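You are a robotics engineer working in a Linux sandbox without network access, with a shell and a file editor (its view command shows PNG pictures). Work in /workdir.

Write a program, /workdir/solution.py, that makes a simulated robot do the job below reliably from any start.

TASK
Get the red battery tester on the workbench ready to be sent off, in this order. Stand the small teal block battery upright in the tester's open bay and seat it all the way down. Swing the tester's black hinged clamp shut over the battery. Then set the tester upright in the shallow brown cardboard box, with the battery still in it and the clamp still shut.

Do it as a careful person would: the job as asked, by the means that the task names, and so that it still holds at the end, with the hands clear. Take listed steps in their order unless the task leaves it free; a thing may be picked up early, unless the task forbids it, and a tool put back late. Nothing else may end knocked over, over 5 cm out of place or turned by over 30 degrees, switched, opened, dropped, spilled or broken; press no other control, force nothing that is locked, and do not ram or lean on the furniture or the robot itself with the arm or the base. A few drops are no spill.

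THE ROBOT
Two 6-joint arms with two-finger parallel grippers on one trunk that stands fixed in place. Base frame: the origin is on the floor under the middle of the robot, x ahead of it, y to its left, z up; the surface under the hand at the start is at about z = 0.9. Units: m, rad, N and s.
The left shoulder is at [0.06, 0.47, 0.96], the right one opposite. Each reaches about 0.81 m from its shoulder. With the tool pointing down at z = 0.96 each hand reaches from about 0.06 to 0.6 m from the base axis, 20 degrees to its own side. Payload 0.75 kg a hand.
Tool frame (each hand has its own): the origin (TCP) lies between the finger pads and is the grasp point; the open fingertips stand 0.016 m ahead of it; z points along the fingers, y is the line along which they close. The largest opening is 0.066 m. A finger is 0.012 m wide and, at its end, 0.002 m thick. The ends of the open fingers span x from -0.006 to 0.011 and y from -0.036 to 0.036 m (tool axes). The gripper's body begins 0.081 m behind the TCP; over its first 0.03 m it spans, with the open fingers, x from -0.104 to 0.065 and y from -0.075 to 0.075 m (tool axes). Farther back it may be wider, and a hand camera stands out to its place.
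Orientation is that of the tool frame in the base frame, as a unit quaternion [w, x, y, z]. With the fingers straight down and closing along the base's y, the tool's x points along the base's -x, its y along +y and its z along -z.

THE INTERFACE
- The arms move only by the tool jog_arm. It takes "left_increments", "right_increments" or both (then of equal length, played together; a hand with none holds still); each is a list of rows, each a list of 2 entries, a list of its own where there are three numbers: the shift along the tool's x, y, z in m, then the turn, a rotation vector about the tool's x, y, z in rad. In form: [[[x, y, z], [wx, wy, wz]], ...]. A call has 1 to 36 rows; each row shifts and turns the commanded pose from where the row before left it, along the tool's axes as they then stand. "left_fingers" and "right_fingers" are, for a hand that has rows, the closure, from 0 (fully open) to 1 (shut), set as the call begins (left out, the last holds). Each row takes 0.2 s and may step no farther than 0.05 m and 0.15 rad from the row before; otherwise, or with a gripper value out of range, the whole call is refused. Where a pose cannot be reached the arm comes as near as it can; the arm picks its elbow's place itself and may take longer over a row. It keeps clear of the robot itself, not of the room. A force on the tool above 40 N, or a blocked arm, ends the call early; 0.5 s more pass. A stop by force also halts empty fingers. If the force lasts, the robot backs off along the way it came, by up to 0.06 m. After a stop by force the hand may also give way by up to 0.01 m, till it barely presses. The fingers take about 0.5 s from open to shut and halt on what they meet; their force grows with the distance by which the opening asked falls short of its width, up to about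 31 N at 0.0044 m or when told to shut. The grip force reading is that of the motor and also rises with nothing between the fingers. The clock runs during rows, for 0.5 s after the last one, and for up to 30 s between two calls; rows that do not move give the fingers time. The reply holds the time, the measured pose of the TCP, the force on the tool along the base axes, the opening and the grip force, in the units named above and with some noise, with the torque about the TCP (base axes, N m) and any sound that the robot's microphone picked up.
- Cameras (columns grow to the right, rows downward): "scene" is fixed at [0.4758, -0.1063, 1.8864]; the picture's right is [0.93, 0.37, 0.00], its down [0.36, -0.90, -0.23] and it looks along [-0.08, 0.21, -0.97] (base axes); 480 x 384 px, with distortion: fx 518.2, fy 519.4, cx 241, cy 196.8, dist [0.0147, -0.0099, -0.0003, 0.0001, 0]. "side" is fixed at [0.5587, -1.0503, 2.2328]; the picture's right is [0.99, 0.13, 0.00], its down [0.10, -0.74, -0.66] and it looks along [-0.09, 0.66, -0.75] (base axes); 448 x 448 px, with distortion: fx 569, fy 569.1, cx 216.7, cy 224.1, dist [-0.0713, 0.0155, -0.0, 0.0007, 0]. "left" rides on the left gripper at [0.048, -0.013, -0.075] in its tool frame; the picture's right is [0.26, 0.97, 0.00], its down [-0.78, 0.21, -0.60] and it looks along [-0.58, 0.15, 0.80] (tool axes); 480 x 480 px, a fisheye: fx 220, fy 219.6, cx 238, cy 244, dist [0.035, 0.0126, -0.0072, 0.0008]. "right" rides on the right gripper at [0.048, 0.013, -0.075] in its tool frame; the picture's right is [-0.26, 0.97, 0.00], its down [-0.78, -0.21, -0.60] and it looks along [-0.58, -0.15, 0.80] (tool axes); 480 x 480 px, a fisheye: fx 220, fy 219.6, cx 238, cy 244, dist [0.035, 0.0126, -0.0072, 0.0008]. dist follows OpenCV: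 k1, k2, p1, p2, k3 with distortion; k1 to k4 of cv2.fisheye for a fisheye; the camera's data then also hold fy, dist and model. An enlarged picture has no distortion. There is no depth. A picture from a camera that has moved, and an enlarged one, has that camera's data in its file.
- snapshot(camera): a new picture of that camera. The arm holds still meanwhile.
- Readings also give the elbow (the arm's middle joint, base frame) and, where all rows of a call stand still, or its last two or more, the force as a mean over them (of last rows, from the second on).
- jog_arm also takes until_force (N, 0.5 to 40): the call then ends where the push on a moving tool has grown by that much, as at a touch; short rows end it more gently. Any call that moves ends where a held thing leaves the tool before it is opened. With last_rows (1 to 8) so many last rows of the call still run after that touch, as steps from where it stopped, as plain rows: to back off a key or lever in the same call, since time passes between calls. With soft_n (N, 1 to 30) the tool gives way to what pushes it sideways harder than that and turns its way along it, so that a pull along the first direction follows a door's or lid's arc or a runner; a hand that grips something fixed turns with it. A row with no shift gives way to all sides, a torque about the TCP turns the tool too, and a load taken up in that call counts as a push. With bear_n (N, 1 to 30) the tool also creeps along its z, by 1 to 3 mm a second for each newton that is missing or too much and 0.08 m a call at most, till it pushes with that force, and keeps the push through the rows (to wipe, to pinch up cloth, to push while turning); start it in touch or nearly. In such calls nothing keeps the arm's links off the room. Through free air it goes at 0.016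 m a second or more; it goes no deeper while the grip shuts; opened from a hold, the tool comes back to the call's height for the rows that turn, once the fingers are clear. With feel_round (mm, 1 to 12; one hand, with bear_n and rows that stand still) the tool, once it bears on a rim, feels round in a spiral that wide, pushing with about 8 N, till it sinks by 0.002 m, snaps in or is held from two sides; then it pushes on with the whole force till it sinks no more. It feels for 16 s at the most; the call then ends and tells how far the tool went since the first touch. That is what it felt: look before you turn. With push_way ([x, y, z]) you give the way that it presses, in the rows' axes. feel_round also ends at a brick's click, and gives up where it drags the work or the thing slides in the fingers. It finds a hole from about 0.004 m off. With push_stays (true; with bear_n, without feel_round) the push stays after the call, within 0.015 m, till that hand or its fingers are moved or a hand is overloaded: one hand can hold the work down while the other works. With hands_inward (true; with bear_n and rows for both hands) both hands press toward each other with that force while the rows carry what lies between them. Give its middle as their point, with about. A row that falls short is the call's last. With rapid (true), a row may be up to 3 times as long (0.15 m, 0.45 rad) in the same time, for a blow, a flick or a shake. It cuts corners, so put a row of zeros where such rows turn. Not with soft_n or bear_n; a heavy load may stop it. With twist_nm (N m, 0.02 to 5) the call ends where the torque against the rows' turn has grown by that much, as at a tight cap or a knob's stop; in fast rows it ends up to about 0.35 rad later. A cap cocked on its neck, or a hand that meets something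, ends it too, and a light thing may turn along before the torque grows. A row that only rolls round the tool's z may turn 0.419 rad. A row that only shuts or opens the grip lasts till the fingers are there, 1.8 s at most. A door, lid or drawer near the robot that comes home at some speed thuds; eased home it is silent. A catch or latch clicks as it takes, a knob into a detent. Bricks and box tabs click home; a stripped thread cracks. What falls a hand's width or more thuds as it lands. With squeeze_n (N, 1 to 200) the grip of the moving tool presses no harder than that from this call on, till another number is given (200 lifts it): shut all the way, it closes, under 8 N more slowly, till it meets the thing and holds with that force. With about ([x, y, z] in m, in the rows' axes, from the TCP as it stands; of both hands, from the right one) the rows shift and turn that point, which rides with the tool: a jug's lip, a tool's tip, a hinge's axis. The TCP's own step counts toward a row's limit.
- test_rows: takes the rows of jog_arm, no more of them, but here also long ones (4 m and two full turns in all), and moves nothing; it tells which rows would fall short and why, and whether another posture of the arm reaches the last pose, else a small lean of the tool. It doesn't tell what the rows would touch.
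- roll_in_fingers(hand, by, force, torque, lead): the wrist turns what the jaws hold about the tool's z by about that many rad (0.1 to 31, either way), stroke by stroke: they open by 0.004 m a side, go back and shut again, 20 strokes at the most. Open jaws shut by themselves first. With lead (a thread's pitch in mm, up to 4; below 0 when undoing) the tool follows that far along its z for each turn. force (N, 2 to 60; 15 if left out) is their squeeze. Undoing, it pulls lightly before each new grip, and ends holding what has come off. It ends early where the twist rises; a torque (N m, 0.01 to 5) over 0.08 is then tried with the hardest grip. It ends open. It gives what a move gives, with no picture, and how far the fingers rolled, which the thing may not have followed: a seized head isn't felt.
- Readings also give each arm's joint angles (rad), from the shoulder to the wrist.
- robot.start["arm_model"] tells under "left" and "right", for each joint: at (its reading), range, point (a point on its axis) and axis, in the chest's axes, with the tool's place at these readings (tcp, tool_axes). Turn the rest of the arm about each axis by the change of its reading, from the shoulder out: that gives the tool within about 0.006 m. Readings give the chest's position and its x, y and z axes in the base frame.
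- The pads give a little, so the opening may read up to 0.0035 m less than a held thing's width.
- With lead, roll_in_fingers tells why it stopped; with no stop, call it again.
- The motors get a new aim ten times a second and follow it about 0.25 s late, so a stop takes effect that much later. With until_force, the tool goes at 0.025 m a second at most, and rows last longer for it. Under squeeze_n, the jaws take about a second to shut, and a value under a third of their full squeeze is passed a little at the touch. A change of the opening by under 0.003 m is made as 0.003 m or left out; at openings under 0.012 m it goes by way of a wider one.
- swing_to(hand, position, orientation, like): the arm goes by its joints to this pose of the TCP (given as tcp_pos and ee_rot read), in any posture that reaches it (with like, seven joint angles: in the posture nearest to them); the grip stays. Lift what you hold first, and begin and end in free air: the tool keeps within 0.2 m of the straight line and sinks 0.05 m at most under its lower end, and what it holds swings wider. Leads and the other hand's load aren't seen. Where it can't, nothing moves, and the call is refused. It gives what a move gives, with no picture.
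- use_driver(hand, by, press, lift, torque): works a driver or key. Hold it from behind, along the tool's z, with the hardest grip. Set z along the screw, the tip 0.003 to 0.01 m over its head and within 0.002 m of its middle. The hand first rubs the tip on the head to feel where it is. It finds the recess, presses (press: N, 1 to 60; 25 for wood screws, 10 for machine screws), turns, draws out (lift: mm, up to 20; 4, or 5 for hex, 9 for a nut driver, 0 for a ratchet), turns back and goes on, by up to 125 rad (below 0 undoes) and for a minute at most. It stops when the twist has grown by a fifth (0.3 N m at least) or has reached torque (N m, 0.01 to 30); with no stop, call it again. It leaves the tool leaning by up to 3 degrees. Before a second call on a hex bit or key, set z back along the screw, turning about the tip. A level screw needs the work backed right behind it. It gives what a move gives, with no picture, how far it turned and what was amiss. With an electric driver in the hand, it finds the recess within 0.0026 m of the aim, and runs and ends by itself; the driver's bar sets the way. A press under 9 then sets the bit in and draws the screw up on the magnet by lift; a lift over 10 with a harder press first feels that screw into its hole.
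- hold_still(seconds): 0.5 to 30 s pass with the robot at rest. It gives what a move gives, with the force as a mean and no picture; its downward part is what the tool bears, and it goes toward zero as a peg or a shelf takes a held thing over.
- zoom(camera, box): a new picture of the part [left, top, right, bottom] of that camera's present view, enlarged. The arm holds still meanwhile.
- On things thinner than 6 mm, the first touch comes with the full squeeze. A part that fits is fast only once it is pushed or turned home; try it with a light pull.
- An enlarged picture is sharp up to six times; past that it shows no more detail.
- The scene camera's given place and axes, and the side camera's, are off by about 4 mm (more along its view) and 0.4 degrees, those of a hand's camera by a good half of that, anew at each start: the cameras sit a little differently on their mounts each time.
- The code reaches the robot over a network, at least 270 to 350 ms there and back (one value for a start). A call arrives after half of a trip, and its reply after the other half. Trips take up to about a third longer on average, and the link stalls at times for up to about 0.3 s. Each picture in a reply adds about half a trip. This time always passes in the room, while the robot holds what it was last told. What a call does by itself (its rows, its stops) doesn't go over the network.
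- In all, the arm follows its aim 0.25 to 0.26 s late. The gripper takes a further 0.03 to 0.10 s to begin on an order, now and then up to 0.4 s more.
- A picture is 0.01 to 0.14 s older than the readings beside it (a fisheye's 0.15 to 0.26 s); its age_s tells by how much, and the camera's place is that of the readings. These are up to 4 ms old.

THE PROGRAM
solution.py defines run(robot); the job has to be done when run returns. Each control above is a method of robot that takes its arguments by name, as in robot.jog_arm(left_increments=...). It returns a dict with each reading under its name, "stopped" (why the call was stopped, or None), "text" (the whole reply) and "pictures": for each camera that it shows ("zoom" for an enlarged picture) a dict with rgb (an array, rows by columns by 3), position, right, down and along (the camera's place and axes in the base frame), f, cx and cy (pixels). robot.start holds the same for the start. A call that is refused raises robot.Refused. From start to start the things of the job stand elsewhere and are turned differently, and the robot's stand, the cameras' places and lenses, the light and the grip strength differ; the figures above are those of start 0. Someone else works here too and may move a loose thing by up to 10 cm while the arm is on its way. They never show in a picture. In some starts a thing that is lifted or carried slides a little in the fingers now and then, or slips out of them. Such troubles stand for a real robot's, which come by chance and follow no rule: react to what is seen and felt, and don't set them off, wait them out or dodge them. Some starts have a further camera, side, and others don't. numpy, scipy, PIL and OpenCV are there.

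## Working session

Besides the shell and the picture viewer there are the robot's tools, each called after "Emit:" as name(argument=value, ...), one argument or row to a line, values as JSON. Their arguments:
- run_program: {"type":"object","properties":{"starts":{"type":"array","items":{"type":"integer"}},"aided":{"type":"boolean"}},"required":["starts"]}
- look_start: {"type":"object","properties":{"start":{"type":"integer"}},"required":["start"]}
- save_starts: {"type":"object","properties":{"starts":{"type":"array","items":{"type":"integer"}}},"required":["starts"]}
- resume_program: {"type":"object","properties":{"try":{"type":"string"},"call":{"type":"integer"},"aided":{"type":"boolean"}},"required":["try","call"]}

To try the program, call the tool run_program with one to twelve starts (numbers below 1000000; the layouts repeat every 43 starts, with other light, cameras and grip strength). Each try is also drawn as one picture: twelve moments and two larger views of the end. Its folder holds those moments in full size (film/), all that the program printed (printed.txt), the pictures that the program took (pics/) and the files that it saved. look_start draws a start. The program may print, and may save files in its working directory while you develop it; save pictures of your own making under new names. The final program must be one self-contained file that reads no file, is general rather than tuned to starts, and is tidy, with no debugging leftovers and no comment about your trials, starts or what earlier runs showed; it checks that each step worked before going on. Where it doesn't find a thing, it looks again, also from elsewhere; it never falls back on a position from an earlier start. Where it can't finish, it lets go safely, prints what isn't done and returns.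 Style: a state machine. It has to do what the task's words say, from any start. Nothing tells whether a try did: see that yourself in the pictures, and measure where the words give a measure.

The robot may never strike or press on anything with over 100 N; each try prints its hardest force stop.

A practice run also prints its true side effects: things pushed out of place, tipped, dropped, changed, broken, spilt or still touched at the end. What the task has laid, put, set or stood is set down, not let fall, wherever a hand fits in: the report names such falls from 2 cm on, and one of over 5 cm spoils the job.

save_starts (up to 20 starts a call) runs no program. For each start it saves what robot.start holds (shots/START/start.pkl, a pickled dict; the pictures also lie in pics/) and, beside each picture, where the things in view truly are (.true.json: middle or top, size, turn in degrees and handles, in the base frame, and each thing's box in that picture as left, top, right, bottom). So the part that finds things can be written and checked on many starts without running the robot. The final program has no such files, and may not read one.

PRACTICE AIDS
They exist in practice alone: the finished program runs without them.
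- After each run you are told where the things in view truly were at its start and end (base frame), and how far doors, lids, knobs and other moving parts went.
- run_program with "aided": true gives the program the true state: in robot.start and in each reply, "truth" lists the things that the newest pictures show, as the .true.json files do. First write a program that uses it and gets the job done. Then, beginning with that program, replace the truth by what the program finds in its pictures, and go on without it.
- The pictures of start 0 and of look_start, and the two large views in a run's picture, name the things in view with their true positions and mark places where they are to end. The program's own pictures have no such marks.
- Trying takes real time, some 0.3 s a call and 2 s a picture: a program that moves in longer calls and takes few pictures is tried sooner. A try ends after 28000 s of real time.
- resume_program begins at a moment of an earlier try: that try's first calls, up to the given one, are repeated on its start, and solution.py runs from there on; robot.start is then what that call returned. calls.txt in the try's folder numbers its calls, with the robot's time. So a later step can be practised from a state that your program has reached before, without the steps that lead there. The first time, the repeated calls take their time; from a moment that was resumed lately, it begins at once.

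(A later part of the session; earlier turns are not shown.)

```bash
cd /workdir; sed -n 420,830p solution.py
```

```text
    best = np.argmax(drop * np.exp(-0.5 * (offsets / reach) ** 2), 1)
    strength = drop[np.arange(len(edges)), best]
    weight = np.clip(drop - 0.6 * strength[:, None], 0, None) * (abs(offsets - offsets[best, None]) <= 5 * step)
    found = (weight * offsets).sum(1) / (weight.sum(1) + 1e-9)
    return edges, at + normal * found[:, None], normal, strength


class Fit:
    """A shape's pose in the camera's frame, with the number and share of its visible edges that agree."""

    def __init__(self, picture, start, edges_from, spread, reaches=(12, 8, 5, 3, 3), pivot=np.zeros(3)):
        self.picture, self.share, self.count, self.worth = picture, 0.0, 0, 0.0
        self.seen = start
        state = np.zeros(6)

        def moved(x):
            return start @ pose(rot(x[3:]), x[:3] + pivot - rot(x[3:]) @ pivot)

        for reach in reaches:
            edges = edges_from(inverse(self.seen)[:3, 3])
            edges, found, normal, strength = match_edges(picture, self.seen, edges, reach)
            usable = strength > 2.5
            if usable.sum() < 12:
                self.share, self.count = 0.0, 0
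                return

            def miss(x):
                return ((picture.project(apply(moved(x), edges[:, :3])) - found) * normal).sum(1)

            for _ in range(4):
                residual = miss(state)
                slope = np.array([miss(state + d) - residual for d in np.eye(6) * 1e-5]).T / 1e-5
                weight = usable / (1 + (residual / (reach / 5)) ** 2) / max(4.0, reach)
                normal_matrix = slope.T @ (slope * weight[:, None]) + np.diag(spread ** -2.0)
                state = state - np.linalg.solve(normal_matrix, slope.T @ (weight * residual) + state / spread ** 2)
            self.seen = moved(state)
            agree = usable & (abs(miss(state)) < 0.43 * reach)
            self.share, self.count = agree.mean(), agree.sum()
        self.worth = self.share * min(self.count / 40, 1)

    @property
    def pose(self):
        return self.picture.place @ self.seen


def best_fit(fits, enough):
    """The best of these fits, which are tried only until one is worth enough."""
    best = None
    for fit in fits:
        if best is None or fit.worth > best.worth:
            best = fit
            if fit.worth > enough:
                break
    return best


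def fit_mount(picture, mount, opening):
    """Corrects the camera's given place on the hand by where it sees the fingertips."""
    fit = Fit(picture, inverse(mount), lambda eye: finger_edges(opening), np.repeat([2.3 * MM, 0.23 * DEG], 3),
              (12, 9, 7, 5, 3, 2, 2), mount[:3, 3])
    return inverse(fit.seen) if fit.share > 0.55 else mount


def spread_for(picture):
    """How far a thing that stands on the bench may seem to be off a first guess in this picture."""
    if picture.on_hand:
        return np.array([20 * MM, 20 * MM, 15 * MM, 5 * DEG, 5 * DEG, 10 * DEG])
    return np.array([20 * MM, 20 * MM, 2 * MM, 0.5 * DEG, 0.5 * DEG, 10 * DEG])


def blobs(mask, x, y, cell):
    """Area and middle of each patch of a mask over a top view, largest first."""
    count, labels = cv2.connectedComponents(mask.astype(np.uint8))
    found = [((labels == i).sum() * cell ** 2, np.array([x[labels == i].mean(), y[labels == i].mean()]))
             for i in range(1, count)]
    return sorted(found, key=lambda item: -item[0])


def match_silhouette(picture, mask, middle, parts, level, yaws, half, cell, scales=(0.92, 1.0, 1.08)):
    """Slides the shape's parts, each painted with its value, over the top view; gives the best poses."""
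    evidence = np.where(mask, 1.0, -1.0) * picture.clear
    view, x, y = picture.top_view(evidence, middle, 1.6 * half, cell, BENCH + level)
    eye = picture.place[:3, 3] - [*middle, BENCH]
    size, found = round(half / cell), []
    for yaw, scale in itertools.product(yaws, scales if picture.on_hand else (1.0,)):
        canvas = np.zeros((2 * size + 1, 2 * size + 1), np.float32)
        for points, value in parts:
            points = points @ rot_z(yaw).T
            flat = eye[:2] + (points[:, :2] - eye[:2]) * (eye[2] - level) / np.maximum(eye[2] - points[:, 2:], 0.02)
            hull = cv2.convexHull(np.round((flat * scale / cell + size) * 16).astype(np.int32))
            cv2.fillConvexPoly(canvas, hull, value, shift=4)
        score = cv2.matchTemplate(view, canvas, cv2.TM_CCORR)
        row, column = np.add(np.unravel_index(score.argmax(), score.shape), size)
        spot = np.array([x[row, column], y[row, column], BENCH + level])
        spot = picture.place[:3, 3] + (spot - picture.place[:3, 3]) / scale
        found.append((score.max() / abs(canvas).sum(), flat_pose(*spot[:2], yaw, spot[2] - level)))
    return [T for _, T in sorted(found, key=lambda item: -item[0])]


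def reaches_for(picture, point, most, least=0.0):
    """Ever narrower search widths in pixels, between what these lengths measure at the point."""
    scale = picture.focus[0] / np.linalg.norm(point - picture.place[:3, 3])
    first, last = np.maximum([most * scale, least * scale], 3)
    return np.r_[np.geomspace(first, last, 7), last]


def fit_tester(picture, guess, clamp=None, loaded=False, off=7 * MM):
    return Fit(picture, inverse(picture.place) @ guess, lambda eye: tester_edges(eye, clamp, loaded),
               spread_for(picture), reaches_for(picture, guess[:3, 3], off, 1.8 * MM))


def refit_tester(picture, guess, clamp, loaded):
    """Fits the tester about where it is expected: first by its red outline, from a few starts if need be."""
    def red_edges(eye):
        edges = tester_edges(eye, clamp, loaded)
        return edges[edges[:, 9] == RED]

    def fits():
        for nudge in np.array([[0, 0, 0], [1, 0, 0], [-1, 0, 0], [0, 1, 0], [0, -1, 0]]) * 5 * DEG:
            seen = pose(rot(nudge)) @ inverse(picture.place) @ guess
            rough = Fit(picture, seen, red_edges, spread_for(picture) * [1, 1, 1, 0.4, 0.4, 0.5],
                        reaches_for(picture, guess[:3, 3], 25 * MM, 4 * MM))
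            yield fit_tester(picture, rough.pose, clamp, loaded, 5 * MM)
            yield fit_tester(picture, picture.place @ seen, clamp, loaded, 11 * MM)

    return best_fit(fits(), 0.8)


def silhouette(picture, seen, solids):
    """The pixels that these solids fill when their frame has this pose in the camera's."""
    mask = np.ones_like(picture.clear)
    for T, cuboid in solids:
        picture.cover(apply(seen @ T, corners(cuboid)), mask=mask)
    return mask == 0


def battery_fit(picture, guess, spread, pivot):
    """Fits the battery's edges; the fit's worth is mostly how well the picture's teal then fills its shape."""
    fit = Fit(picture, inverse(picture.place) @ guess, battery_edges, spread,
              reaches_for(picture, guess[:3, 3], 9 * MM), pivot)
    eye = inverse(fit.seen)[:3, 3] - BATTERY.mean(0)
    axis = np.argmax((abs(eye) - np.ptp(BATTERY, axis=0) / 2) / np.ptp(BATTERY, axis=0))
    face = grown(BATTERY, -MM)
    face[:, axis] = BATTERY[int(eye[axis] > 0), axis]
    front, whole, near = (silhouette(picture, fit.seen, [(HERE, part)]) & (picture.clear > 0)
                          for part in (face, BATTERY, grown(BATTERY, 15 * MM)))
    speck, letter = (np.ones((int(size * picture.focus[0] / np.linalg.norm(eye)) | 1,) * 2) for size in (0.0012, 0.013))
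    teal = cv2.morphologyEx(picture.teal.astype(np.uint8), cv2.MORPH_OPEN, speck)
    filled = (cv2.morphologyEx(teal * whole, cv2.MORPH_CLOSE, letter) > 0) & whole
    doubtful = front & ~filled & picture.greenish
    total = (filled | front | (teal > 0) & near).sum() - 0.6 * doubtful.sum()
    fit.worth = 0.8 * filled.sum() / (total + 50) + 0.2 * fit.share
    return fit


def fit_battery(picture, guess, spread=(15, 15, 6, 2, 2, 5)):
    """spread tells how far the guess may be off, in millimetres and degrees along the bench's axes."""
    spread = np.abs(np.reshape(spread, (2, 3)) @ abs(guess[:3, :3])) * [[MM], [DEG]]
    return battery_fit(picture, guess, spread.ravel(), BATTERY.mean(0))


def slides(T, tool):
    """Poses that a held thing may have come to by sliding down and turning between the pads."""
    moves = sorted(itertools.product((0, -11, 11, -22, 22, -33, 33), (0, 7, 14, 21)), key=np.linalg.norm)
    return [shifted(tool @ pose(rot([0, turn * DEG, 0])) @ inverse(tool) @ T, -drop * MM * UP) for turn, drop in moves]


def fit_held_battery(picture, guess, tool):
    """The pads leave the battery free only to slide and turn in their plane, and mostly it does neither."""
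    def fit(T, slide, turn):
        across = abs(tool[:3, 1] @ T[:3, :3])
        spread = np.r_[(slide + (3 - slide) * across) * MM, (0.7 + (turn - 0.7) * across) * DEG]
        return battery_fit(picture, T, spread, apply(inverse(T), tool[:3, 3]))

    picture.clear[:] = 1
    still = fit(guess, 1.0, 0.5)
    moved = [fit(shifted(guess, -drop * MM * UP), 4, 4) for drop in (0, 7, 14)]
    return max([still] + moved, key=lambda found: found.worth + 0.025 * (found is still)
               - np.dot(gap_between(found.pose, guess), (2, 0.15)))


# ---------------------------------------------------------------- finding the things

def on_bench(x, y, margin=0.0):
    return (x > 0.28 + margin) & (x < 0.83 - margin) & (y < 0.6 - margin)


def search_tester(picture, clamp=None, loaded=False):
    """Finds the tester anywhere on the bench in this picture; gives its best fit, or None."""
    view, x, y = picture.top_view(picture.red() * picture.clear, WORK_MIDDLE, 0.5, 3 * MM, BENCH + CASE[1, 2])
    mask = cv2.morphologyEx((view > 0.5).astype(np.uint8), cv2.MORPH_CLOSE, np.ones((5, 5)))
    patches = blobs(mask * on_bench(x, y), x, y, 3 * MM)
    if not patches or patches[0][0] < 15e-4:
        return None
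    ring = corners(CASE + [[-0.012, -0.012, 0], [0.012, 0.012, 0]])
    parts = [(ring, -0.5), (corners(CASE), 0.5), (corners(DISPLAY), -1.5), (corners(BUTTON), -1.5),
             (corners(COLLAR)[1::2], -0.7), (corners(POST), 0.7)]
    guesses = match_silhouette(picture, picture.red(), patches[0][1], parts, CASE[1, 2],
                               np.arange(0, 360, 6) * DEG, 0.12, 2 * MM)
    other = next(T for T in guesses if abs(wrap(yaw_of(T) - yaw_of(guesses[0]))) > 30 * DEG)
    fits = [fit_tester(picture, T, clamp, loaded, 11 * MM) for T in guesses[:4] + [other]]
    return max(fits, key=lambda fit: fit.share)


def clamp_angle(picture, seen):
    """The angle at which the clamp covers the most black, and how black it is then.

    Its spring throws the clamp open or shut, so the angles between count for less.
    """
    black, rated = picture.blackness(), []
    known = (picture.clear > 0) & ~silhouette(picture, seen, [(HERE, BUTTON)])
    for angle in np.arange(0, 117, 1.5) * DEG:
        shape = silhouette(picture, seen, clamp_solids(angle)) & known
        if apply(inverse(seen @ clamp_frame(angle)), np.zeros(3))[2] < 0:
            shape &= ~silhouette(picture, seen, [(clamp_frame(angle), CLAMP_CONTACTS)])
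        weight = 0.5 if 40 * DEG < angle < 90 * DEG else 1.0
        rated.append((weight * (black[shape] - 0.5).sum(), angle, black[shape].sum() / (shape.sum() + 30)))
    return max(rated)[1:]


def battery_is_seated(picture, seen, clamp):
    """Whether the battery stands upright on the floor of the bay of the tester that is seen in this pose."""
    seat, eye = shifted(HERE, SEAT), inverse(seen)[:3, 3]
    rim = unhidden(top_edges(COLLAR, SILVER)[:, :3], eye, [(seat, grown(BATTERY, 4 * MM))])
    if picture.sample(picture.teal.astype(float), picture.project(apply(seen, rim))).sum() > 0.15 * len(rim):
        return False
    for solid in [(HERE, part) for part in walls(COLLAR, BAY) + [POST]] + clamp_solids(clamp):
        if crosses(apply(seat, corners(BATTERY)), eye, [solid]).any():
            picture.cover(apply(seen @ solid[0], corners(solid[1])), 1)
    fit = fit_battery(picture, picture.place @ seen @ seat, (3, 3, 6, 5, 5, 8))
    standing = inverse(seen @ seat) @ fit.seen
    return bool(fit.worth > 0.68 and np.linalg.norm(standing[:3, 3]) < 8 * MM and lean_of(standing) < 12 * DEG)


def battery_sticks_out(picture, seen):
    """Whether teal shows beside the space over the bay, as it does when the battery leans under the clamp."""
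    room, near = grown(BAY, MM), grown(BAY, 15 * MM)
    room[1, 2], near[:, 2] = HINGE[2], (COLLAR[1, 2], HINGE[2])
    own, inside, around = (silhouette(picture, seen, [(HERE, part)]) for part in (BATTERY + SEAT, room, near))
    speck = np.ones((int(2 * MM * picture.focus[0] / np.linalg.norm(seen[:3, 3])) | 1,) * 2)
    teal = cv2.morphologyEx(picture.teal.astype(np.uint8), cv2.MORPH_OPEN, speck) > 0
    return (teal & around & ~inside).sum() > 0.018 * own.sum()


def battery_spots(pictures):
    """The places on the bench that look most like the battery, the likeliest first."""
    score, cell = 0.0, 3 * MM
    for picture in pictures:
        view, x, y = picture.top_view(picture.teal * picture.clear, WORK_MIDDLE, 0.45, cell, BENCH + 24 * MM)
        score = score + np.clip(cv2.GaussianBlur(view, (0, 0), 4) - 2 * cv2.GaussianBlur(view, (0, 0), 14), 0, 0.3)
    score = cv2.GaussianBlur(score, (0, 0), 3) * on_bench(x, y)
    peaks = (score == cv2.dilate(score, np.ones((17, 17)))) & (score > 0.02)
    return np.c_[x[peaks], y[peaks]][np.argsort(-score[peaks])]


def search_battery(picture, middle, floors):
    """Finds the battery near this place in a close picture, standing or lying; gives its best fit."""
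    mask = cv2.morphologyEx(picture.teal.astype(np.uint8), cv2.MORPH_CLOSE, np.ones((25, 25)))
    fits = []
    for rest, floor in itertools.product(BATTERY_RESTS, floors):
        rest = shifted(rest, floor * UP)
        parts = [(apply(rest, corners(grown(BATTERY, 5 * MM))), -0.5), (apply(rest, corners(BATTERY)), 1.0)]
        guesses = match_silhouette(picture, mask, middle, parts, floor + 15 * MM, np.arange(0, 180, 7.5) * DEG,
                                   0.07, MM, (1.0,))
        other = next(T for T in guesses if abs(wrap(yaw_of(T) - yaw_of(guesses[0]), np.pi)) > 30 * DEG)
        fits += [fit_battery(picture, T @ rest) for T in (guesses[0], other)]
    fits.sort(key=lambda fit: -fit.worth)
    if fits[0].worth < 0.92:
        T = fits[0].pose
        fits += [fit_battery(picture, pose(rot_z(turn * DEG) @ T[:3, :3], T[:3, 3])) for turn in (-26, -13, 13, 26)]
        fits.sort(key=lambda fit: -fit.worth)
    if fits[0].worth > 0.88:
        return fits[0]
    askew = [fit_battery(picture, fit.pose, (15, 15, 15, 20, 20, 20)) for fit in fits[:4]]
    return max(fits + askew, key=lambda fit: fit.worth - 0.04 * (fit in askew))


def marked_way_round(fit):
    """Of the four poses that share the battery's outline, the one that its marks agree with, and its lead."""
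    picture, middle = fit.picture, BATTERY.mean(0)
    red, teal, brown = (mask.astype(np.float32) for mask in (picture.red(), picture.teal, picture.brown()))
    bright = 1 - np.maximum(teal, brown)
    label = np.array(list(itertools.product(*(np.linspace(*PLUS_LABEL[:, a], n) for a, n in enumerate((6, 2, 6))))))
    circle = rot(np.outer(np.arange(16) * np.pi / 8, UP))[:, 0]
    found = []
    for turn in (np.zeros(3), *(np.pi * EYE)):
        seen = fit.seen @ pose(rot(turn), middle - rot(turn) @ middle)

        def share(mask, points):
            shown = unhidden(points, inverse(seen)[:3, 3], [(HERE, grown(BATTERY, -0.1 * MM))])
            at = picture.project(apply(seen, shown))
            return (picture.sample(mask, at) * picture.sample(picture.clear, at)).sum() / len(points)

        plus_top, plus_rim, minus_top, minus_rim = (
            TERMINALS[0].mean(0) * [side, 1, 1] + MM * UP + radius * MM * circle
            for side in (1, -1) for radius in (1.5, 3.4))
        metal = sum(share(bright, ring) for ring in (plus_top, minus_top, minus_rim)) - share(bright, plus_rim)
        bare = share(teal, plus_top) * share(teal, minus_top)
        found.append((3 * share(red, label) + metal / 2 - bare, seen))
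    found.sort(key=lambda item: -item[0])
    return picture.place @ found[0][1], found[0][0] - found[1][0]


def box_evidence(picture, middle, cell):
    """A top view of the sharp lines at the heights of the box's rim and foot, and of plain brown."""
    layers = 0.0
    for level, weight in ((BOX[1, 2], 1.0), (BOX_FLOOR, 0.6)):
        clear, brown, dark = (picture.top_view(image, middle, 0.52, cell, BENCH + level)[0]
                              for image in (picture.clear, picture.brown(), picture.darkness()))
        known = cv2.erode(clear, np.ones((7, 7)))
        fine = dark - cv2.GaussianBlur(dark, (0, 0), 2.0)
        slope = cv2.Sobel(fine, -1, 1, 0) / 4 + 1j * cv2.Sobel(fine, -1, 0, 1) / 4
        lines = slope ** 2 / (abs(slope) ** 2 + 4) * known * cv2.blur(brown, (5, 5)) * weight
        grain = abs(cv2.GaussianBlur(dark, (0, 0), 1.5) - cv2.GaussianBlur(dark, (0, 0), 6))
        layers = layers + np.dstack([lines.real, lines.imag, known * brown * (0.25 - np.minimum(grain / 3, 0.6))])
    return cv2.GaussianBlur(layers.astype(np.float32), (0, 0), 1.0)


def ending_lines(strength, half):
    """How strongly a line runs along the rows for half cells to either side, and no farther."""
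    beyond = np.r_[np.full(24, -0.4 / 24), np.zeros(3)]
    kernel = np.r_[beyond, np.full(2 * half + 1, 1 / (2 * half + 1)), beyond[::-1]]
    return np.maximum(cv2.filter2D(np.maximum(strength, 0), -1, kernel[None]), 0)


def search_box(overview, close=(), last=None):
    """Finds the box by its four sides with plain brown between them; gives its pose and score.

    The scene camera's overview counts as much as all the close pictures. Given the box's last pose, the search
    keeps to the neighbourhood, and another place has to match plainly better.
    """
    cell, middle = 2.5 * MM, np.array([0.55, -0.05])
    layers = box_evidence(overview, middle, cell)
    if close:
        layers = (layers + np.mean([box_evidence(picture, middle, cell) for picture in close], 0)) / 2
    size, (long, short) = len(layers), np.round(BOX[1, :2] / cell - 0.6).astype(int)
    grid = (np.dstack(np.meshgrid(np.arange(long, size - long), np.arange(short, size - short))) - size // 2) * cell
    best, found = -np.inf, None
    for yaw in np.arange(180) * DEG if last is None else yaw_of(last) + np.arange(-16, 17) * DEG:
        turned = cv2.warpAffine(layers, cv2.getRotationMatrix2D((size // 2, size // 2), yaw / DEG, 1), (size, size))
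        across = turned[..., :2] @ np.float32([np.cos(2 * yaw), np.sin(2 * yaw)])
        ends, sides = ending_lines(across.T, short).T, ending_lines(-across, long)
        score = sum(np.roll(ends, way * long, 1) + np.roll(sides, way * short, 0) for way in (-1, 1)) / 4
        score = (score + cv2.blur(turned[..., 2], (2 * long - 15, 2 * short - 15)))[short:-short, long:-long].ravel()
        spots = middle + grid.reshape(-1, 2) @ rot_z(yaw)[:2, :2].T
        if last is not None:
            away = np.linalg.norm(spots - last[:2, 3], axis=1)
            score -= 0.06 * (away > 0.03) + (away > 0.13)
        if score.max() > best:
            best, found = score.max(), flat_pose(*spots[score.argmax()], yaw)
    return found, best


def rectangles_around(points, cell):
    """Turned rectangles that cover these cells of a top view and little else."""
    middle, size, angle = cv2.minAreaRect(points.astype(np.float32))
    if len(points) * cell ** 2 > 0.55 * np.prod(size):
        return [(flat_pose(*middle, angle * DEG), np.array(size) / 2)]
    first = (points - middle) @ rot_z(angle * DEG)[:2, np.argmax(size)] > 0
    return rectangles_around(points[first], cell) + rectangles_around(points[~first], cell)


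def find_obstacles(pictures, known, box):
    """Upright blocks around whatever else stands on the bench: what is not bare wood from any side."""
    cell, masks = 4 * MM, []
    for picture in pictures:
        clear = picture.clear.copy()
        for T, cuboid in known:
            picture.cover(apply(inverse(picture.place) @ T, corners(grown(cuboid, 6 * MM))), mask=clear)
        masks.append((clear, picture.wood()))

    def count_views(level):
        """For each cell at this height, how many pictures show it, and how many of them show wood there."""
        views = np.array([[picture.top_view(mask, WORK_MIDDLE, 0.45, cell, BENCH + level)[0] > 0.5 for mask in pair]
                          for picture, pair in zip(pictures, masks)], np.uint8)
        wood = [cv2.erode(bare | 1 - shown, np.ones((3, 3))) & shown for shown, bare in views]
        return views[:, 0].sum(0), np.sum(wood, 0)

    shown, wood = count_views(0.0)
    x, y = pictures[0].top_view(masks[0][0], WORK_MIDDLE, 0.45, cell, BENCH)[1:]
    top = cv2.morphologyEx(((wood >= 2) & (wood >= 0.7 * shown)).astype(np.uint8), cv2.MORPH_OPEN, np.ones((3, 3)))
    cv2.fillConvexPoly(top, cv2.convexHull(cv2.findNonZero(top)), 1)
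    by_box = (abs(apply(inverse(box), np.dstack([x, y, x]))[..., :2]) < BOX[1, :2] + 0.025).all(-1)
    height, standing = 0.0, (cv2.erode(top, np.ones((9, 9))) > 0) & on_bench(x, y, 0.03) & ~by_box
    for level in np.arange(1, 11) * 0.012:
        shown, wood = count_views(level)
        standing = standing & (shown >= 2) & (wood == 0)
        height = height + 0.012 * standing
    solids = []
    for low, high in ((0.02, 0.048), (0.05, 0.084), (0.09, 0.12)):
        count, labels = cv2.connectedComponents((height > low).astype(np.uint8))
        for own in (labels == index for index in range(1, count)):
            for T, half in rectangles_around(np.c_[x[own], y[own]], cell) if own.sum() >= 6 else ():
                corner = np.array([*(half + cell / 2), min(height[own].max(), high) + 0.012])
                solids.append((T, np.array([corner * [-1, -1, 0], corner])))
    return solids

# ---------------------------------------------------------------- the arm

class Trouble(Exception):
    """A step did not work."""


class Reach:
    """Closed-form joint angles of the left arm, elbow up, for telling what it reaches."""

    LINK_RADIUS = 0.04

    def __init__(self, start):
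        model = start["arm_model"]["left"]
        chest = pose(np.array(start["chest axes"], float).T, start["chest position"])
```

```bash
cd /workdir; sed -n 830,1250p solution.py
```

```text
        chest = pose(np.array(start["chest axes"], float).T, start["chest position"])
        self.shoulder, elbow, wrist, tcp = apply(chest, [model["point"][i] for i in (1, 3, 5)] + [model["tcp"]])
        self.upper, self.lower, self.hand = np.linalg.norm([elbow - self.shoulder, wrist - elbow, tcp - wrist], axis=1)
        used = [0, 1, 3, 4, 5, 6]
        self.limits = np.array(model["range"], float)[used]
        self.limits[3] = np.clip(self.limits[3], -1.6, 1.6)
        self.limits[4, 0] = 0.25
        self.zero = np.zeros(6)
        now = self.joints(chest @ pose(np.array(model["tool_axes"], float).T, model["tcp"]))[0]
        self.zero[1:3] = (np.array(model["at"], float)[used] - now)[1:3]

    def bearing(self, point):
        return np.arctan2(point[..., 1] - self.shoulder[1], point[..., 0] - self.shoulder[0])

    def distance(self, point):
        return np.linalg.norm(point[..., :2] - self.shoulder[:2], axis=-1)

    def joints(self, T):
        """Joint angles for one or many poses, and how much farther the wrist could go from the shoulder."""
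        x, y, z, tcp = np.moveaxis(T[..., :3, :], -1, 0)
        wrist = tcp - self.hand * z
        bearing, out, high = self.bearing(wrist), self.distance(wrist), wrist[..., 2] - self.shoulder[2]
        span, a, b = np.hypot(out, high), self.upper, self.lower
        bend = np.arccos(np.clip((span ** 2 - a ** 2 - b ** 2) / (2 * a * b), -1, 1))
        rise = np.arctan2(high, out) + np.arctan2(b * np.sin(bend), a + b * np.cos(bend))
        c, s = np.cos(bearing), np.sin(bearing)
        forearm = np.stack([c * np.cos(rise - bend), s * np.cos(rise - bend), np.sin(rise - bend)], -1)
        level, axis = np.stack([-s, c, 0 * c], -1), unit(np.cross(forearm, z))
        twist = np.arctan2(dot(np.cross(axis, level), forearm), dot(level, axis))
        pitch = np.arccos(np.clip(dot(forearm, z), -1, 1))
        roll = np.arctan2(-dot(axis, x), dot(axis, y))
        return np.stack([-bearing, -rise, bend, twist, pitch, roll], -1) + self.zero, a + b - span

    def tool(self, angles):
        """The tool's pose at one or many sets of joint angles."""
        swing, drop, bend, twist, pitch, roll = (angles - self.zero).T
        upper = rot_z(-swing) @ rot_about(1, drop)
        lower = upper @ rot_about(1, bend)
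        axes = lower @ rot_about(0, -twist) @ rot_about(1, pitch + np.pi / 2) @ rot_z(-roll)
        return pose(axes, self.shoulder + self.upper * upper[..., 0] + self.lower * lower[..., 0]
                    + self.hand * axes[..., 2])

    def stretch(self, angles):
        bend, a, b = np.maximum(angles[..., 2] - self.zero[2], 0), self.upper, self.lower
        return a + b - np.sqrt(a ** 2 + b ** 2 + 2 * a * b * np.cos(bend))

    def sideways(self, angles, T):
        """How far the elbow, the wrist or the gripper's body stands out to the left of the shoulder."""
        swing, drop, bend = np.moveaxis(angles - self.zero, -1, 0)[:3]
        elbow, forearm = -np.sin(swing) * np.array([self.upper * np.cos(drop), self.lower * np.cos(drop + bend)])
        body = (T[..., 1, :3] @ GRIPPER_CORNERS.T).max(-1) + T[..., 1, 3] - self.shoulder[1]
        return np.maximum(elbow + np.maximum(forearm, 0) + self.LINK_RADIUS, body)

    def path(self, A, B, step, turn):
        """Poses on a straight line from A to B; the tool rolls the way round that its joint allows."""
        flip = np.diag([-1.0, 1.0, -1.0])
        ends = np.array([np.r_[T[:3, 3], Rotation.from_matrix(T[:3, :3] @ flip).as_euler("ZXY")] for T in (A, B)])
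        roll = self.joints(B)[0][5] - self.joints(A)[0][5] + self.bearing(B[:3, 3]) - self.bearing(A[:3, 3])
        change = ends[1] - ends[0]
        change[3] = roll + wrap(change[3] - roll)
        count = int(max(np.linalg.norm(change[:3]) / step, np.linalg.norm(change[3:]) / turn)) + 1
        states = ends[0] + np.outer(np.arange(1, count + 1) / count, change)
        axes = Rotation.from_euler("ZXY", states[:, 3:]).as_matrix() @ flip
        return [pose(matrix, state[:3]) for matrix, state in zip(axes, states)]


class Calibration:
    """Estimates by how much the joints read wrong, from all that the hand's camera has shown of the tester.

    The tester stands level at a known height, and in the same place throughout each of its stays. Two further
    unknowns shift the arm's frame onto that of the scene camera. What is left over at the newest sighting is
    kept as a small lean and rise.
    """

    SPREAD = np.r_[np.array([1.5, 1.5, 2, 3, 4, 4]) * DEG, 8 * MM, 8 * MM]
    NOISE = np.array([3.5 * MM, 3.5 * MM, 0.6 * DEG, 2 * MM, 0.7 * DEG, 0.7 * DEG])

    def __init__(self, reach):
        self.reach, self.errors = reach, np.zeros(8)
        self.lean, self.rise = EYE, 0.0
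        self.stays, self.anchors = [[]], {}

    def modelled(self, angles, errors):
        return shifted(self.reach.tool(angles + errors[:6]), [*errors[6:], 0])

    def true_pose(self, reading):
        T = self.modelled(self.reach.joints(reading)[0], self.errors)
        return pose(self.lean @ T[:3, :3], T[:3, 3] + self.rise * UP)

    def read_angles(self, T):
        """What the joints read at one or many true poses, and how much farther the arm could then stretch."""
        angles, stretch = self.reach.joints(pose(self.lean.T @ T[..., :3, :3],
                                                 T[..., :3, 3] - [*self.errors[6:], self.rise]))
        angles = angles - self.errors[:6]
        return angles, np.where(stretch > 0, self.reach.stretch(angles), stretch)

    def misses(self, errors):
        misses = [errors / self.SPREAD]
        for index, stay in enumerate(self.stays):
            if stay:
                angles, in_hand, floors = map(np.array, zip(*stay))
                T = self.modelled(angles, errors) @ in_hand
                first = self.anchors.get(index, T[0])
                spots = np.c_[T[:, :2, 3] - first[:2, 3], wrap(yaw_of(T) - yaw_of(first))]
                spots -= spots.mean(0) * (index not in self.anchors)
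                misses.append((np.c_[spots, T[:, 2, 3] - floors, T[:, :2, 2]] / self.NOISE).ravel())
        return np.concatenate(misses)

    def begin_stay(self):
        self.stays.append([])

    def note(self, reading, in_hand, floor, anchor=None):
        """Takes in the tester's pose in the tool's frame, and perhaps the pose that the scene camera gives it."""
        angles, stay = self.reach.joints(reading)[0], self.stays[-1]
        if stay and abs(stay[-1][0] - angles).max() < 0.1:
            stay.pop()
        stay.append((angles, in_hand, floor))
        if anchor is not None:
            self.anchors[len(self.stays) - 1] = anchor
        self.errors = least_squares(self.misses, self.errors, x_scale=self.SPREAD, loss="soft_l1", f_scale=1.5).x
        tool = self.modelled(angles, self.errors)
        self.lean = rot(np.cross(tool[:3, :3] @ in_hand[:3, 2], UP))
        self.rise = floor - tool[2, 3] - (self.lean @ tool[:3, :3] @ in_hand[:3, 3])[2]


class Hand:
    """The left hand. Its poses are true ones: the readings with the errors that its camera has shown."""

    SLACK = np.array([0.004, 0.035, 0.016, 0.003, 0.006, 0.004])

    def __init__(self, robot):
        self.robot, self.reply = robot, robot.start
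        self.reach = Reach(robot.start)
        self.calibration = Calibration(self.reach)
        self.aim, self.side, self.squeezing = self.reading, np.full(6, 0.5), False
        self.lens = Picture(robot.start["pictures"]["left"])
        self.mount = fit_mount(self.lens, inverse(self.reading) @ self.lens.place, self.opening)

    @property
    def reading(self):
        w, x, y, z = self.reply["left_ee_rot"]
        return pose(Rotation.from_quat([x, y, z, w]).as_matrix(), self.reply["left_tcp_pos"])

    @property
    def pose(self):
        return self.calibration.true_pose(self.reading)

    @property
    def opening(self):
        return self.reply["left_opening"]

    def room(self, T):
        """How much is left before a limit, in metres; a joint counts with 0.15 m for each radian.

        The arm stays short of its full stretch, where friction reads as a large force, and it keeps close to its
        shoulder on the left, where a wall may be.
        """
        angles, stretch = self.calibration.read_angles(T)
        spare = np.minimum(angles - self.reach.limits[:, 0], self.reach.limits[:, 1] - angles)
        return np.min([0.75 * stretch, 0.15 * spare.min(-1), 0.105 - self.reach.sideways(angles, T)], 0)

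    def update_place(self, picture):
        """Gives a picture of the hand's camera its place as it is now known."""
        picture.place = self.calibration.true_pose(picture.reading) @ self.mount
        return picture

    def play(self, aims, opening=None, **options):
        """Sends the commanded pose through these poses, given as the motors read them."""
        if opening is not None:
            options["left_fingers"], self.squeezing = float(np.clip(1 - opening / WIDEST, 0, 1)), not opening
        rows = []
        for T in aims:
            distance, angle = gap_between(self.aim, T)
            count = int(max(distance / 0.048, angle / 0.145)) + 1
            for part in self.reach.path(self.aim, T, distance / (count - 0.01), 1) if count > 1 else [T]:
                step, self.aim = inverse(self.aim) @ part, part
                rows.append([step[:3, 3].tolist(), rot_vector(step[:3, :3]).tolist()])
        for first in range(0, len(rows), 36):
            self.reply = self.robot.jog_arm(left_increments=rows[first:first + 36], **options)
            if self.reply["stopped"] or "out of reach" in self.reply["text"]:
                reason = self.reply["stopped"] or "out of reach"
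                self.regain_aim()
                raise Trouble(f"the arm stopped short ({reason})")

    def regain_aim(self):
        """A stop leaves the commanded pose unknown; a swing to where the hand already is sets it anew."""
        now, stopped, above = self.reply, self.reading, shifted(self.reading, 6 * MM * UP)
        self.aim = stopped
        with contextlib.suppress(self.robot.Refused):
            self.reply = self.robot.swing_to(hand="left", position=above[:3, 3].tolist(),
                                             orientation=list(now["left_ee_rot"]), like=list(now["left_joint angles"]))
            self.aim = above
        self.side = np.clip(0.5 + (self.reach.joints(self.reading)[0] - self.reach.joints(stopped)[0]) / 0.02, 0, 1)

    def move(self, *targets, step=0.03, opening=None, slack=SLACK):
        """Goes through the targets in straight lines and eases to a halt.

        Friction makes each joint trail its aim, so the aim jumps across that slack where a joint turns back.
        """
        poses = [self.pose]
        for T in targets:
            poses += self.reach.path(poses[-1], T, step, 0.11)
        if gap_between(*poses[-2:])[0] > 6 * MM:
            last = self.reach.path(*poses[-2:], gap_between(*poses[-2:])[0] / 5.99, 1)
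            poses[-1:] = last[2], last[4], last[-1]
        wanted, stretch = self.calibration.read_angles(np.array(poses))
        if stretch.min() < min(3 * MM, stretch[0] - MM):
            raise Trouble("the pose is out of the arm's reach")
        lead = self.reach.joints(self.aim)[0] - wanted[0] - self.side * slack
        aims = []
        for before, angles in zip(wanted, wanted[1:]):
            self.side = np.clip(self.side + (angles - before) / 0.004, 0, 1)
            aims.append(self.reach.tool(angles + lead + self.side * slack))
        self.play(aims, opening)

    def is_at(self, target, within, in_height=None):
        """Whether the hand is at the target; unless told otherwise it may be off twice as far in height."""
        miss = (self.pose - target)[:3, 3] / [within, within, in_height or 2 * within]
        return max(np.hypot(*miss[:2]), abs(miss[2])) < 1 and gap_between(self.pose, target)[1] < 1.2 * DEG + 5 * within

    def settle(self, target, within=1.5 * MM, tries=5, in_height=None):
        """Corrects the hand's pose until it is at the target, more timidly after each overshoot."""
        slack = self.SLACK
        for _ in range(tries):
            if self.is_at(target, within, in_height):
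                break
            miss = (self.pose - target)[:3, 3]
            self.move(target, step=0.01, slack=slack)
            if (self.pose - target)[:3, 3] @ miss < -0.6 * miss @ miss:
                slack = 0.7 * slack
        return self.is_at(target, 2 * within)

    def grip(self, opening):
        self.play([self.aim] * 4, opening)

    def squeeze(self, force):
        self.play([self.aim] * 8, 0.0, squeeze_n=force)

    def frame_around(self, points):
        """The part of the fisheye's view that holds these points, kept off its rim where it enlarges badly."""
        at = self.lens.project(apply(inverse(self.pose @ self.mount), points)) - self.lens.centre
        half = np.clip(np.ptp(at, axis=0).max() / 2 + 10, 45, 140)
        box = np.clip((at.min(0) + at.max(0)) / 2, -170, 170) + [[-half], [half]]
        far = abs(box).max(0)
        far *= min(1, 230 / np.linalg.norm(far))
        return (np.clip(box, -far, far) + self.lens.centre).astype(int).ravel().tolist()

    def look(self, points=None):
        """A picture from the hand's camera: the whole view, or enlarged around these points."""
        if points is None:
            data = self.robot.snapshot(camera="left")["pictures"]["left"]
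        else:
            data = self.robot.zoom(camera="left", box=self.frame_around(points))["pictures"]["zoom"]
        picture = Picture(data)
        picture.reading = self.reading
        picture.cover_fingers(self.mount, self.opening)
        return self.update_place(picture)


# ---------------------------------------------------------------- keeping clear

def skin(cuboid, spacing):
    """Points spread over a cuboid's surface."""
    axes = [np.linspace(low, high, int((high - low) / spacing) + 2) for low, high in cuboid.T]
    points = np.stack(np.meshgrid(*axes), -1).reshape(-1, 3)
    return points[(np.isclose(points, cuboid[0]) | np.isclose(points, cuboid[1])).any(1)]


GRIPPER_BODY = np.vstack([skin(part, spacing * MM) for part, spacing in zip(GRIPPER_BLOCKS, (16, 14, 18, 25, 40))])
BENCH_TOP = (pose(EYE, (0.6, 0, BENCH)), block(-400, 400, -900, 900, -100, 0))
HOPELESS = 50.0
LIFT, CARRY = 0.015, 0.088


@functools.lru_cache(maxsize=None)
def gripper_points(opening):
    slices = finger_slices(opening)
    slices = np.concatenate([slices, (slices[:, :, :2] + slices[:, :, 2:]) / 2], 2)
    between = [slices[:, :-1] * (1 - share) + slices[:, 1:] * share for share in (0, 1 / 3, 2 / 3)]
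    return np.vstack([np.reshape(between, (-1, 3)), GRIPPER_BODY])


def skin_of(solids):
    return np.vstack([apply(T, skin(cuboid, 16 * MM)) for T, cuboid in solids])


def battery_showing(eye, clamp):
    """The points of a seated battery that show from this place in the tester's frame."""
    solids = tester_solids(HERE, clamp) + [(HERE, grown(BATTERY, -0.3 * MM) + SEAT)]
    return unhidden(skin(BATTERY, 3 * MM) + SEAT, eye, solids)


def clearance(poses, points, solids, most=0.06):
    """For each pose, the least distance of the points that it carries from the solids; negative inside."""
    poses = np.reshape(poses, (-1, 4, 4))
    least, extent = np.full(len(poses), most), np.linalg.norm(points, axis=1).max()
    for T, cuboid in solids:
        local, half = shifted(inverse(T), -cuboid.mean(0)) @ poses, (cuboid[1] - cuboid[0]) / 2
        near = np.linalg.norm(np.maximum(abs(local[:, :3, 3]) - half, 0), axis=1) < extent + least
        beyond = abs(local[near, :3, :3] @ points.T + local[near, :3, 3:]) - half[:, None]
        gaps = np.sqrt((np.maximum(beyond, 0) ** 2).sum(1)) + np.minimum(beyond.max(1), 0)
        least[near] = np.minimum(least[near], gaps.min(1))
    return least


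def shortfall_cost(have, wanted, least):
    return (np.maximum(wanted - have, 0) / (10 * MM)) ** 2 + HOPELESS * (have < least)


# ---------------------------------------------------------------- ways to do each step

def tip_at(point, heading, tilt):
    """The tool's pose with its fingertips at the point."""
    axes = tool_axes(heading, tilt)
    return pose(axes, point - axes @ TIP)


def backed(T, distance):
    return shifted(T, -distance * T[:3, 2])


class Way:
    """One way to do a step: the tool's poses in the frame of the thing it works on, and its cost."""

    def __init__(self, poses, opening, cost, width=0.0):
        self.poses, self.opening, self.cost, self.width = np.array(poses), opening, cost, width

    @property
    def on_collar(self):
        return self.width > 35 * MM

    @property
    def deep(self):
        """Whether a thing that is gripped in this way can slide a good bit without being lost."""
        return 10 * MM < self.width < 35 * MM

    def gap(self, frame, solids):
        return clearance(frame @ self.poses, gripper_points(self.opening), solids).min()


def grip_way(grip, opening, cost, width):
    return Way([backed(grip, 0.05), backed(grip, 0.022), grip], opening, cost, width)


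def views(point, distance, cost_of):
    """Ways to look at a point; cost_of rates the heading and the tilt."""
    return [Way([tip_at(point, heading, tilt) @ pose(EYE, (-0.018, 0, -distance))], WIDEST, cost_of(heading, tilt))
            for heading in np.arange(0, 360, 20) * DEG for tilt in np.array([5, 20, 35, 50]) * DEG]


def clear_of_clamp(ways, clamp):
    """The ways that keep off the clamp at this angle and off the button; those that come close cost more."""
    kept = []
    for way in ways:
        gap = way.gap(HERE, clamp_solids(clamp))
        if gap > 3 * MM and way.gap(HERE, [(HERE, BUTTON)]) > 4 * MM:
            way.cost += max(8 * MM - gap, 0) / (3 * MM)
            kept.append(way)
    return kept


def tester_grips(clamp):
    """Grips across the post from behind, across the bay's collar, or across the collar and the post.

    On the post the fingers lean far back, since steeper ones would shut on the clamp's rear edge. The collar is
    low, so that a tester that slides in the fingers is soon lost from it.
    """
    post = np.array([34, 43, 46.5]) * MM
    ways = [grip_way(tip_at(post, -90 * DEG, tilt * DEG), 46 * MM, abs(tilt - 51) / 8, 24 * MM)
            for tilt in (47, 50, 53, 56)]
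    for (x, y, heading, cost), tilt in itertools.product(
            ((34, 20, 90, 0.5), (34, 23, -90, 0.8), (33, 29, 0, 1.5), (34, 29, 180, 1.7)), np.arange(0, 56, 5) * DEG):
        grip = tip_at(np.array([x, y, 34 + 6 * np.sin(tilt)]) * MM, heading * DEG, tilt)
        ways.append(grip_way(grip, 56 * MM if heading % 180 else 53 * MM, cost + (tilt / (50 * DEG)) ** 2, 40.5 * MM))
    return clear_of_clamp(ways, clamp)


def wall_grips(clamp):
    """Grips on a wall of the empty bay, for a tester that stands too close to something for any other."""
    front = [(34 + way * (tilt - 19) / 3, 11, 90 - 90 * way, tilt) for way in (1, -1) for tilt in range(25, 46, 5)]
    sides = [(x, 25 + tilt / 6, 90, tilt) for x in (16, 52) for tilt in range(10, 26, 5)]
    grips = [tip_at(np.array([x, y, 35 + 6 * np.sin(tilt * DEG)]) * MM, heading * DEG, tilt * DEG)
             for x, y, heading, tilt in front + sides]
    return clear_of_clamp([grip_way(grip, 20 * MM, 8.0, 4.2 * MM) for grip in grips], clamp)


def tester_pinches(clamp, loaded):
    """Light holds on the post, the collar or one of its walls, also askew; a hold askew may turn the tester."""
    ways, own = [], [(HERE, part) for part in [CASE, POST, *walls(COLLAR, BAY)] + [BATTERY + SEAT] * loaded]
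    sites = ((30, 46.5, 52, 0, 24), (38, 46.5, 52, 180, 24), (34, 49, 54, 90, 50), (34, 44, 46, -90, 50),
             (34, 20, 35, 90, 64), (34, 23, 35, -90, 64), (33, 29, 35, 0, 64), (34, 29, 35, 180, 64),
             (16, 29, 37, 90, 20), (52, 29, 37, 90, 20), (40, 11, 37, 0, 20), (28, 11, 37, 180, 20))
    for (*site, heading, opening), tilt, skew in itertools.product(
            sites, np.array([20, 30, 40, 45, 50, 55, 60]) * DEG, np.arange(-30, 31, 10) * DEG):
        spot = (site + 6 * np.sin(tilt) * UP) * MM
        ways.append(grip_way(tip_at(spot, heading * DEG + skew, tilt), opening * MM, (skew / 0.2) ** 2, 0.0))
        ways[-1].turn = pose(rot_z(skew), spot - rot_z(skew) @ spot)
    return [way for way in clear_of_clamp(ways, clamp) if way.gap(HERE, own) > 2.5 * MM]


def battery_grip(heading, tilt, depth=23 * MM):
    """A grip in the battery's frame; a heading along its y takes it by the narrow faces."""
    grip = tip_at(np.array([0, 0, BATTERY[1, 2] - depth]) + rot_z(heading)[:, 0] * 2 * MM * np.sin(tilt), heading, tilt)
    width = 2 * abs(grip[:3, 1]) @ BATTERY[1]
    return grip_way(grip, round(width + 24 * MM, 3), 0.0, width)


def insertion_way(grip, width, cost=0.0):
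    """Brings the battery, held with this grip, over the bay and down into it, and draws back."""
    seated = shifted(grip, SEAT)
    above = shifted(seated, 0.03 * UP)
    front = shifted(above, np.cross(grip[:3, 1], UP) * -0.03 + 0.018 * UP)
    return Way([front, above, seated, backed(seated, 0.045)], round(width + 8 * MM, 3), cost, width)


def insertions():
    ways = []
    for heading, tilts, depth, cost in ((90, range(15, 51, 5), 24.5, 0.0), (0, range(30, 51, 5), 13, 7.0),
                                        (180, range(30, 51, 5), 13, 7.5)):
        for tilt in np.array(tilts) * DEG:
            take = battery_grip(heading * DEG, tilt, depth * MM)
```

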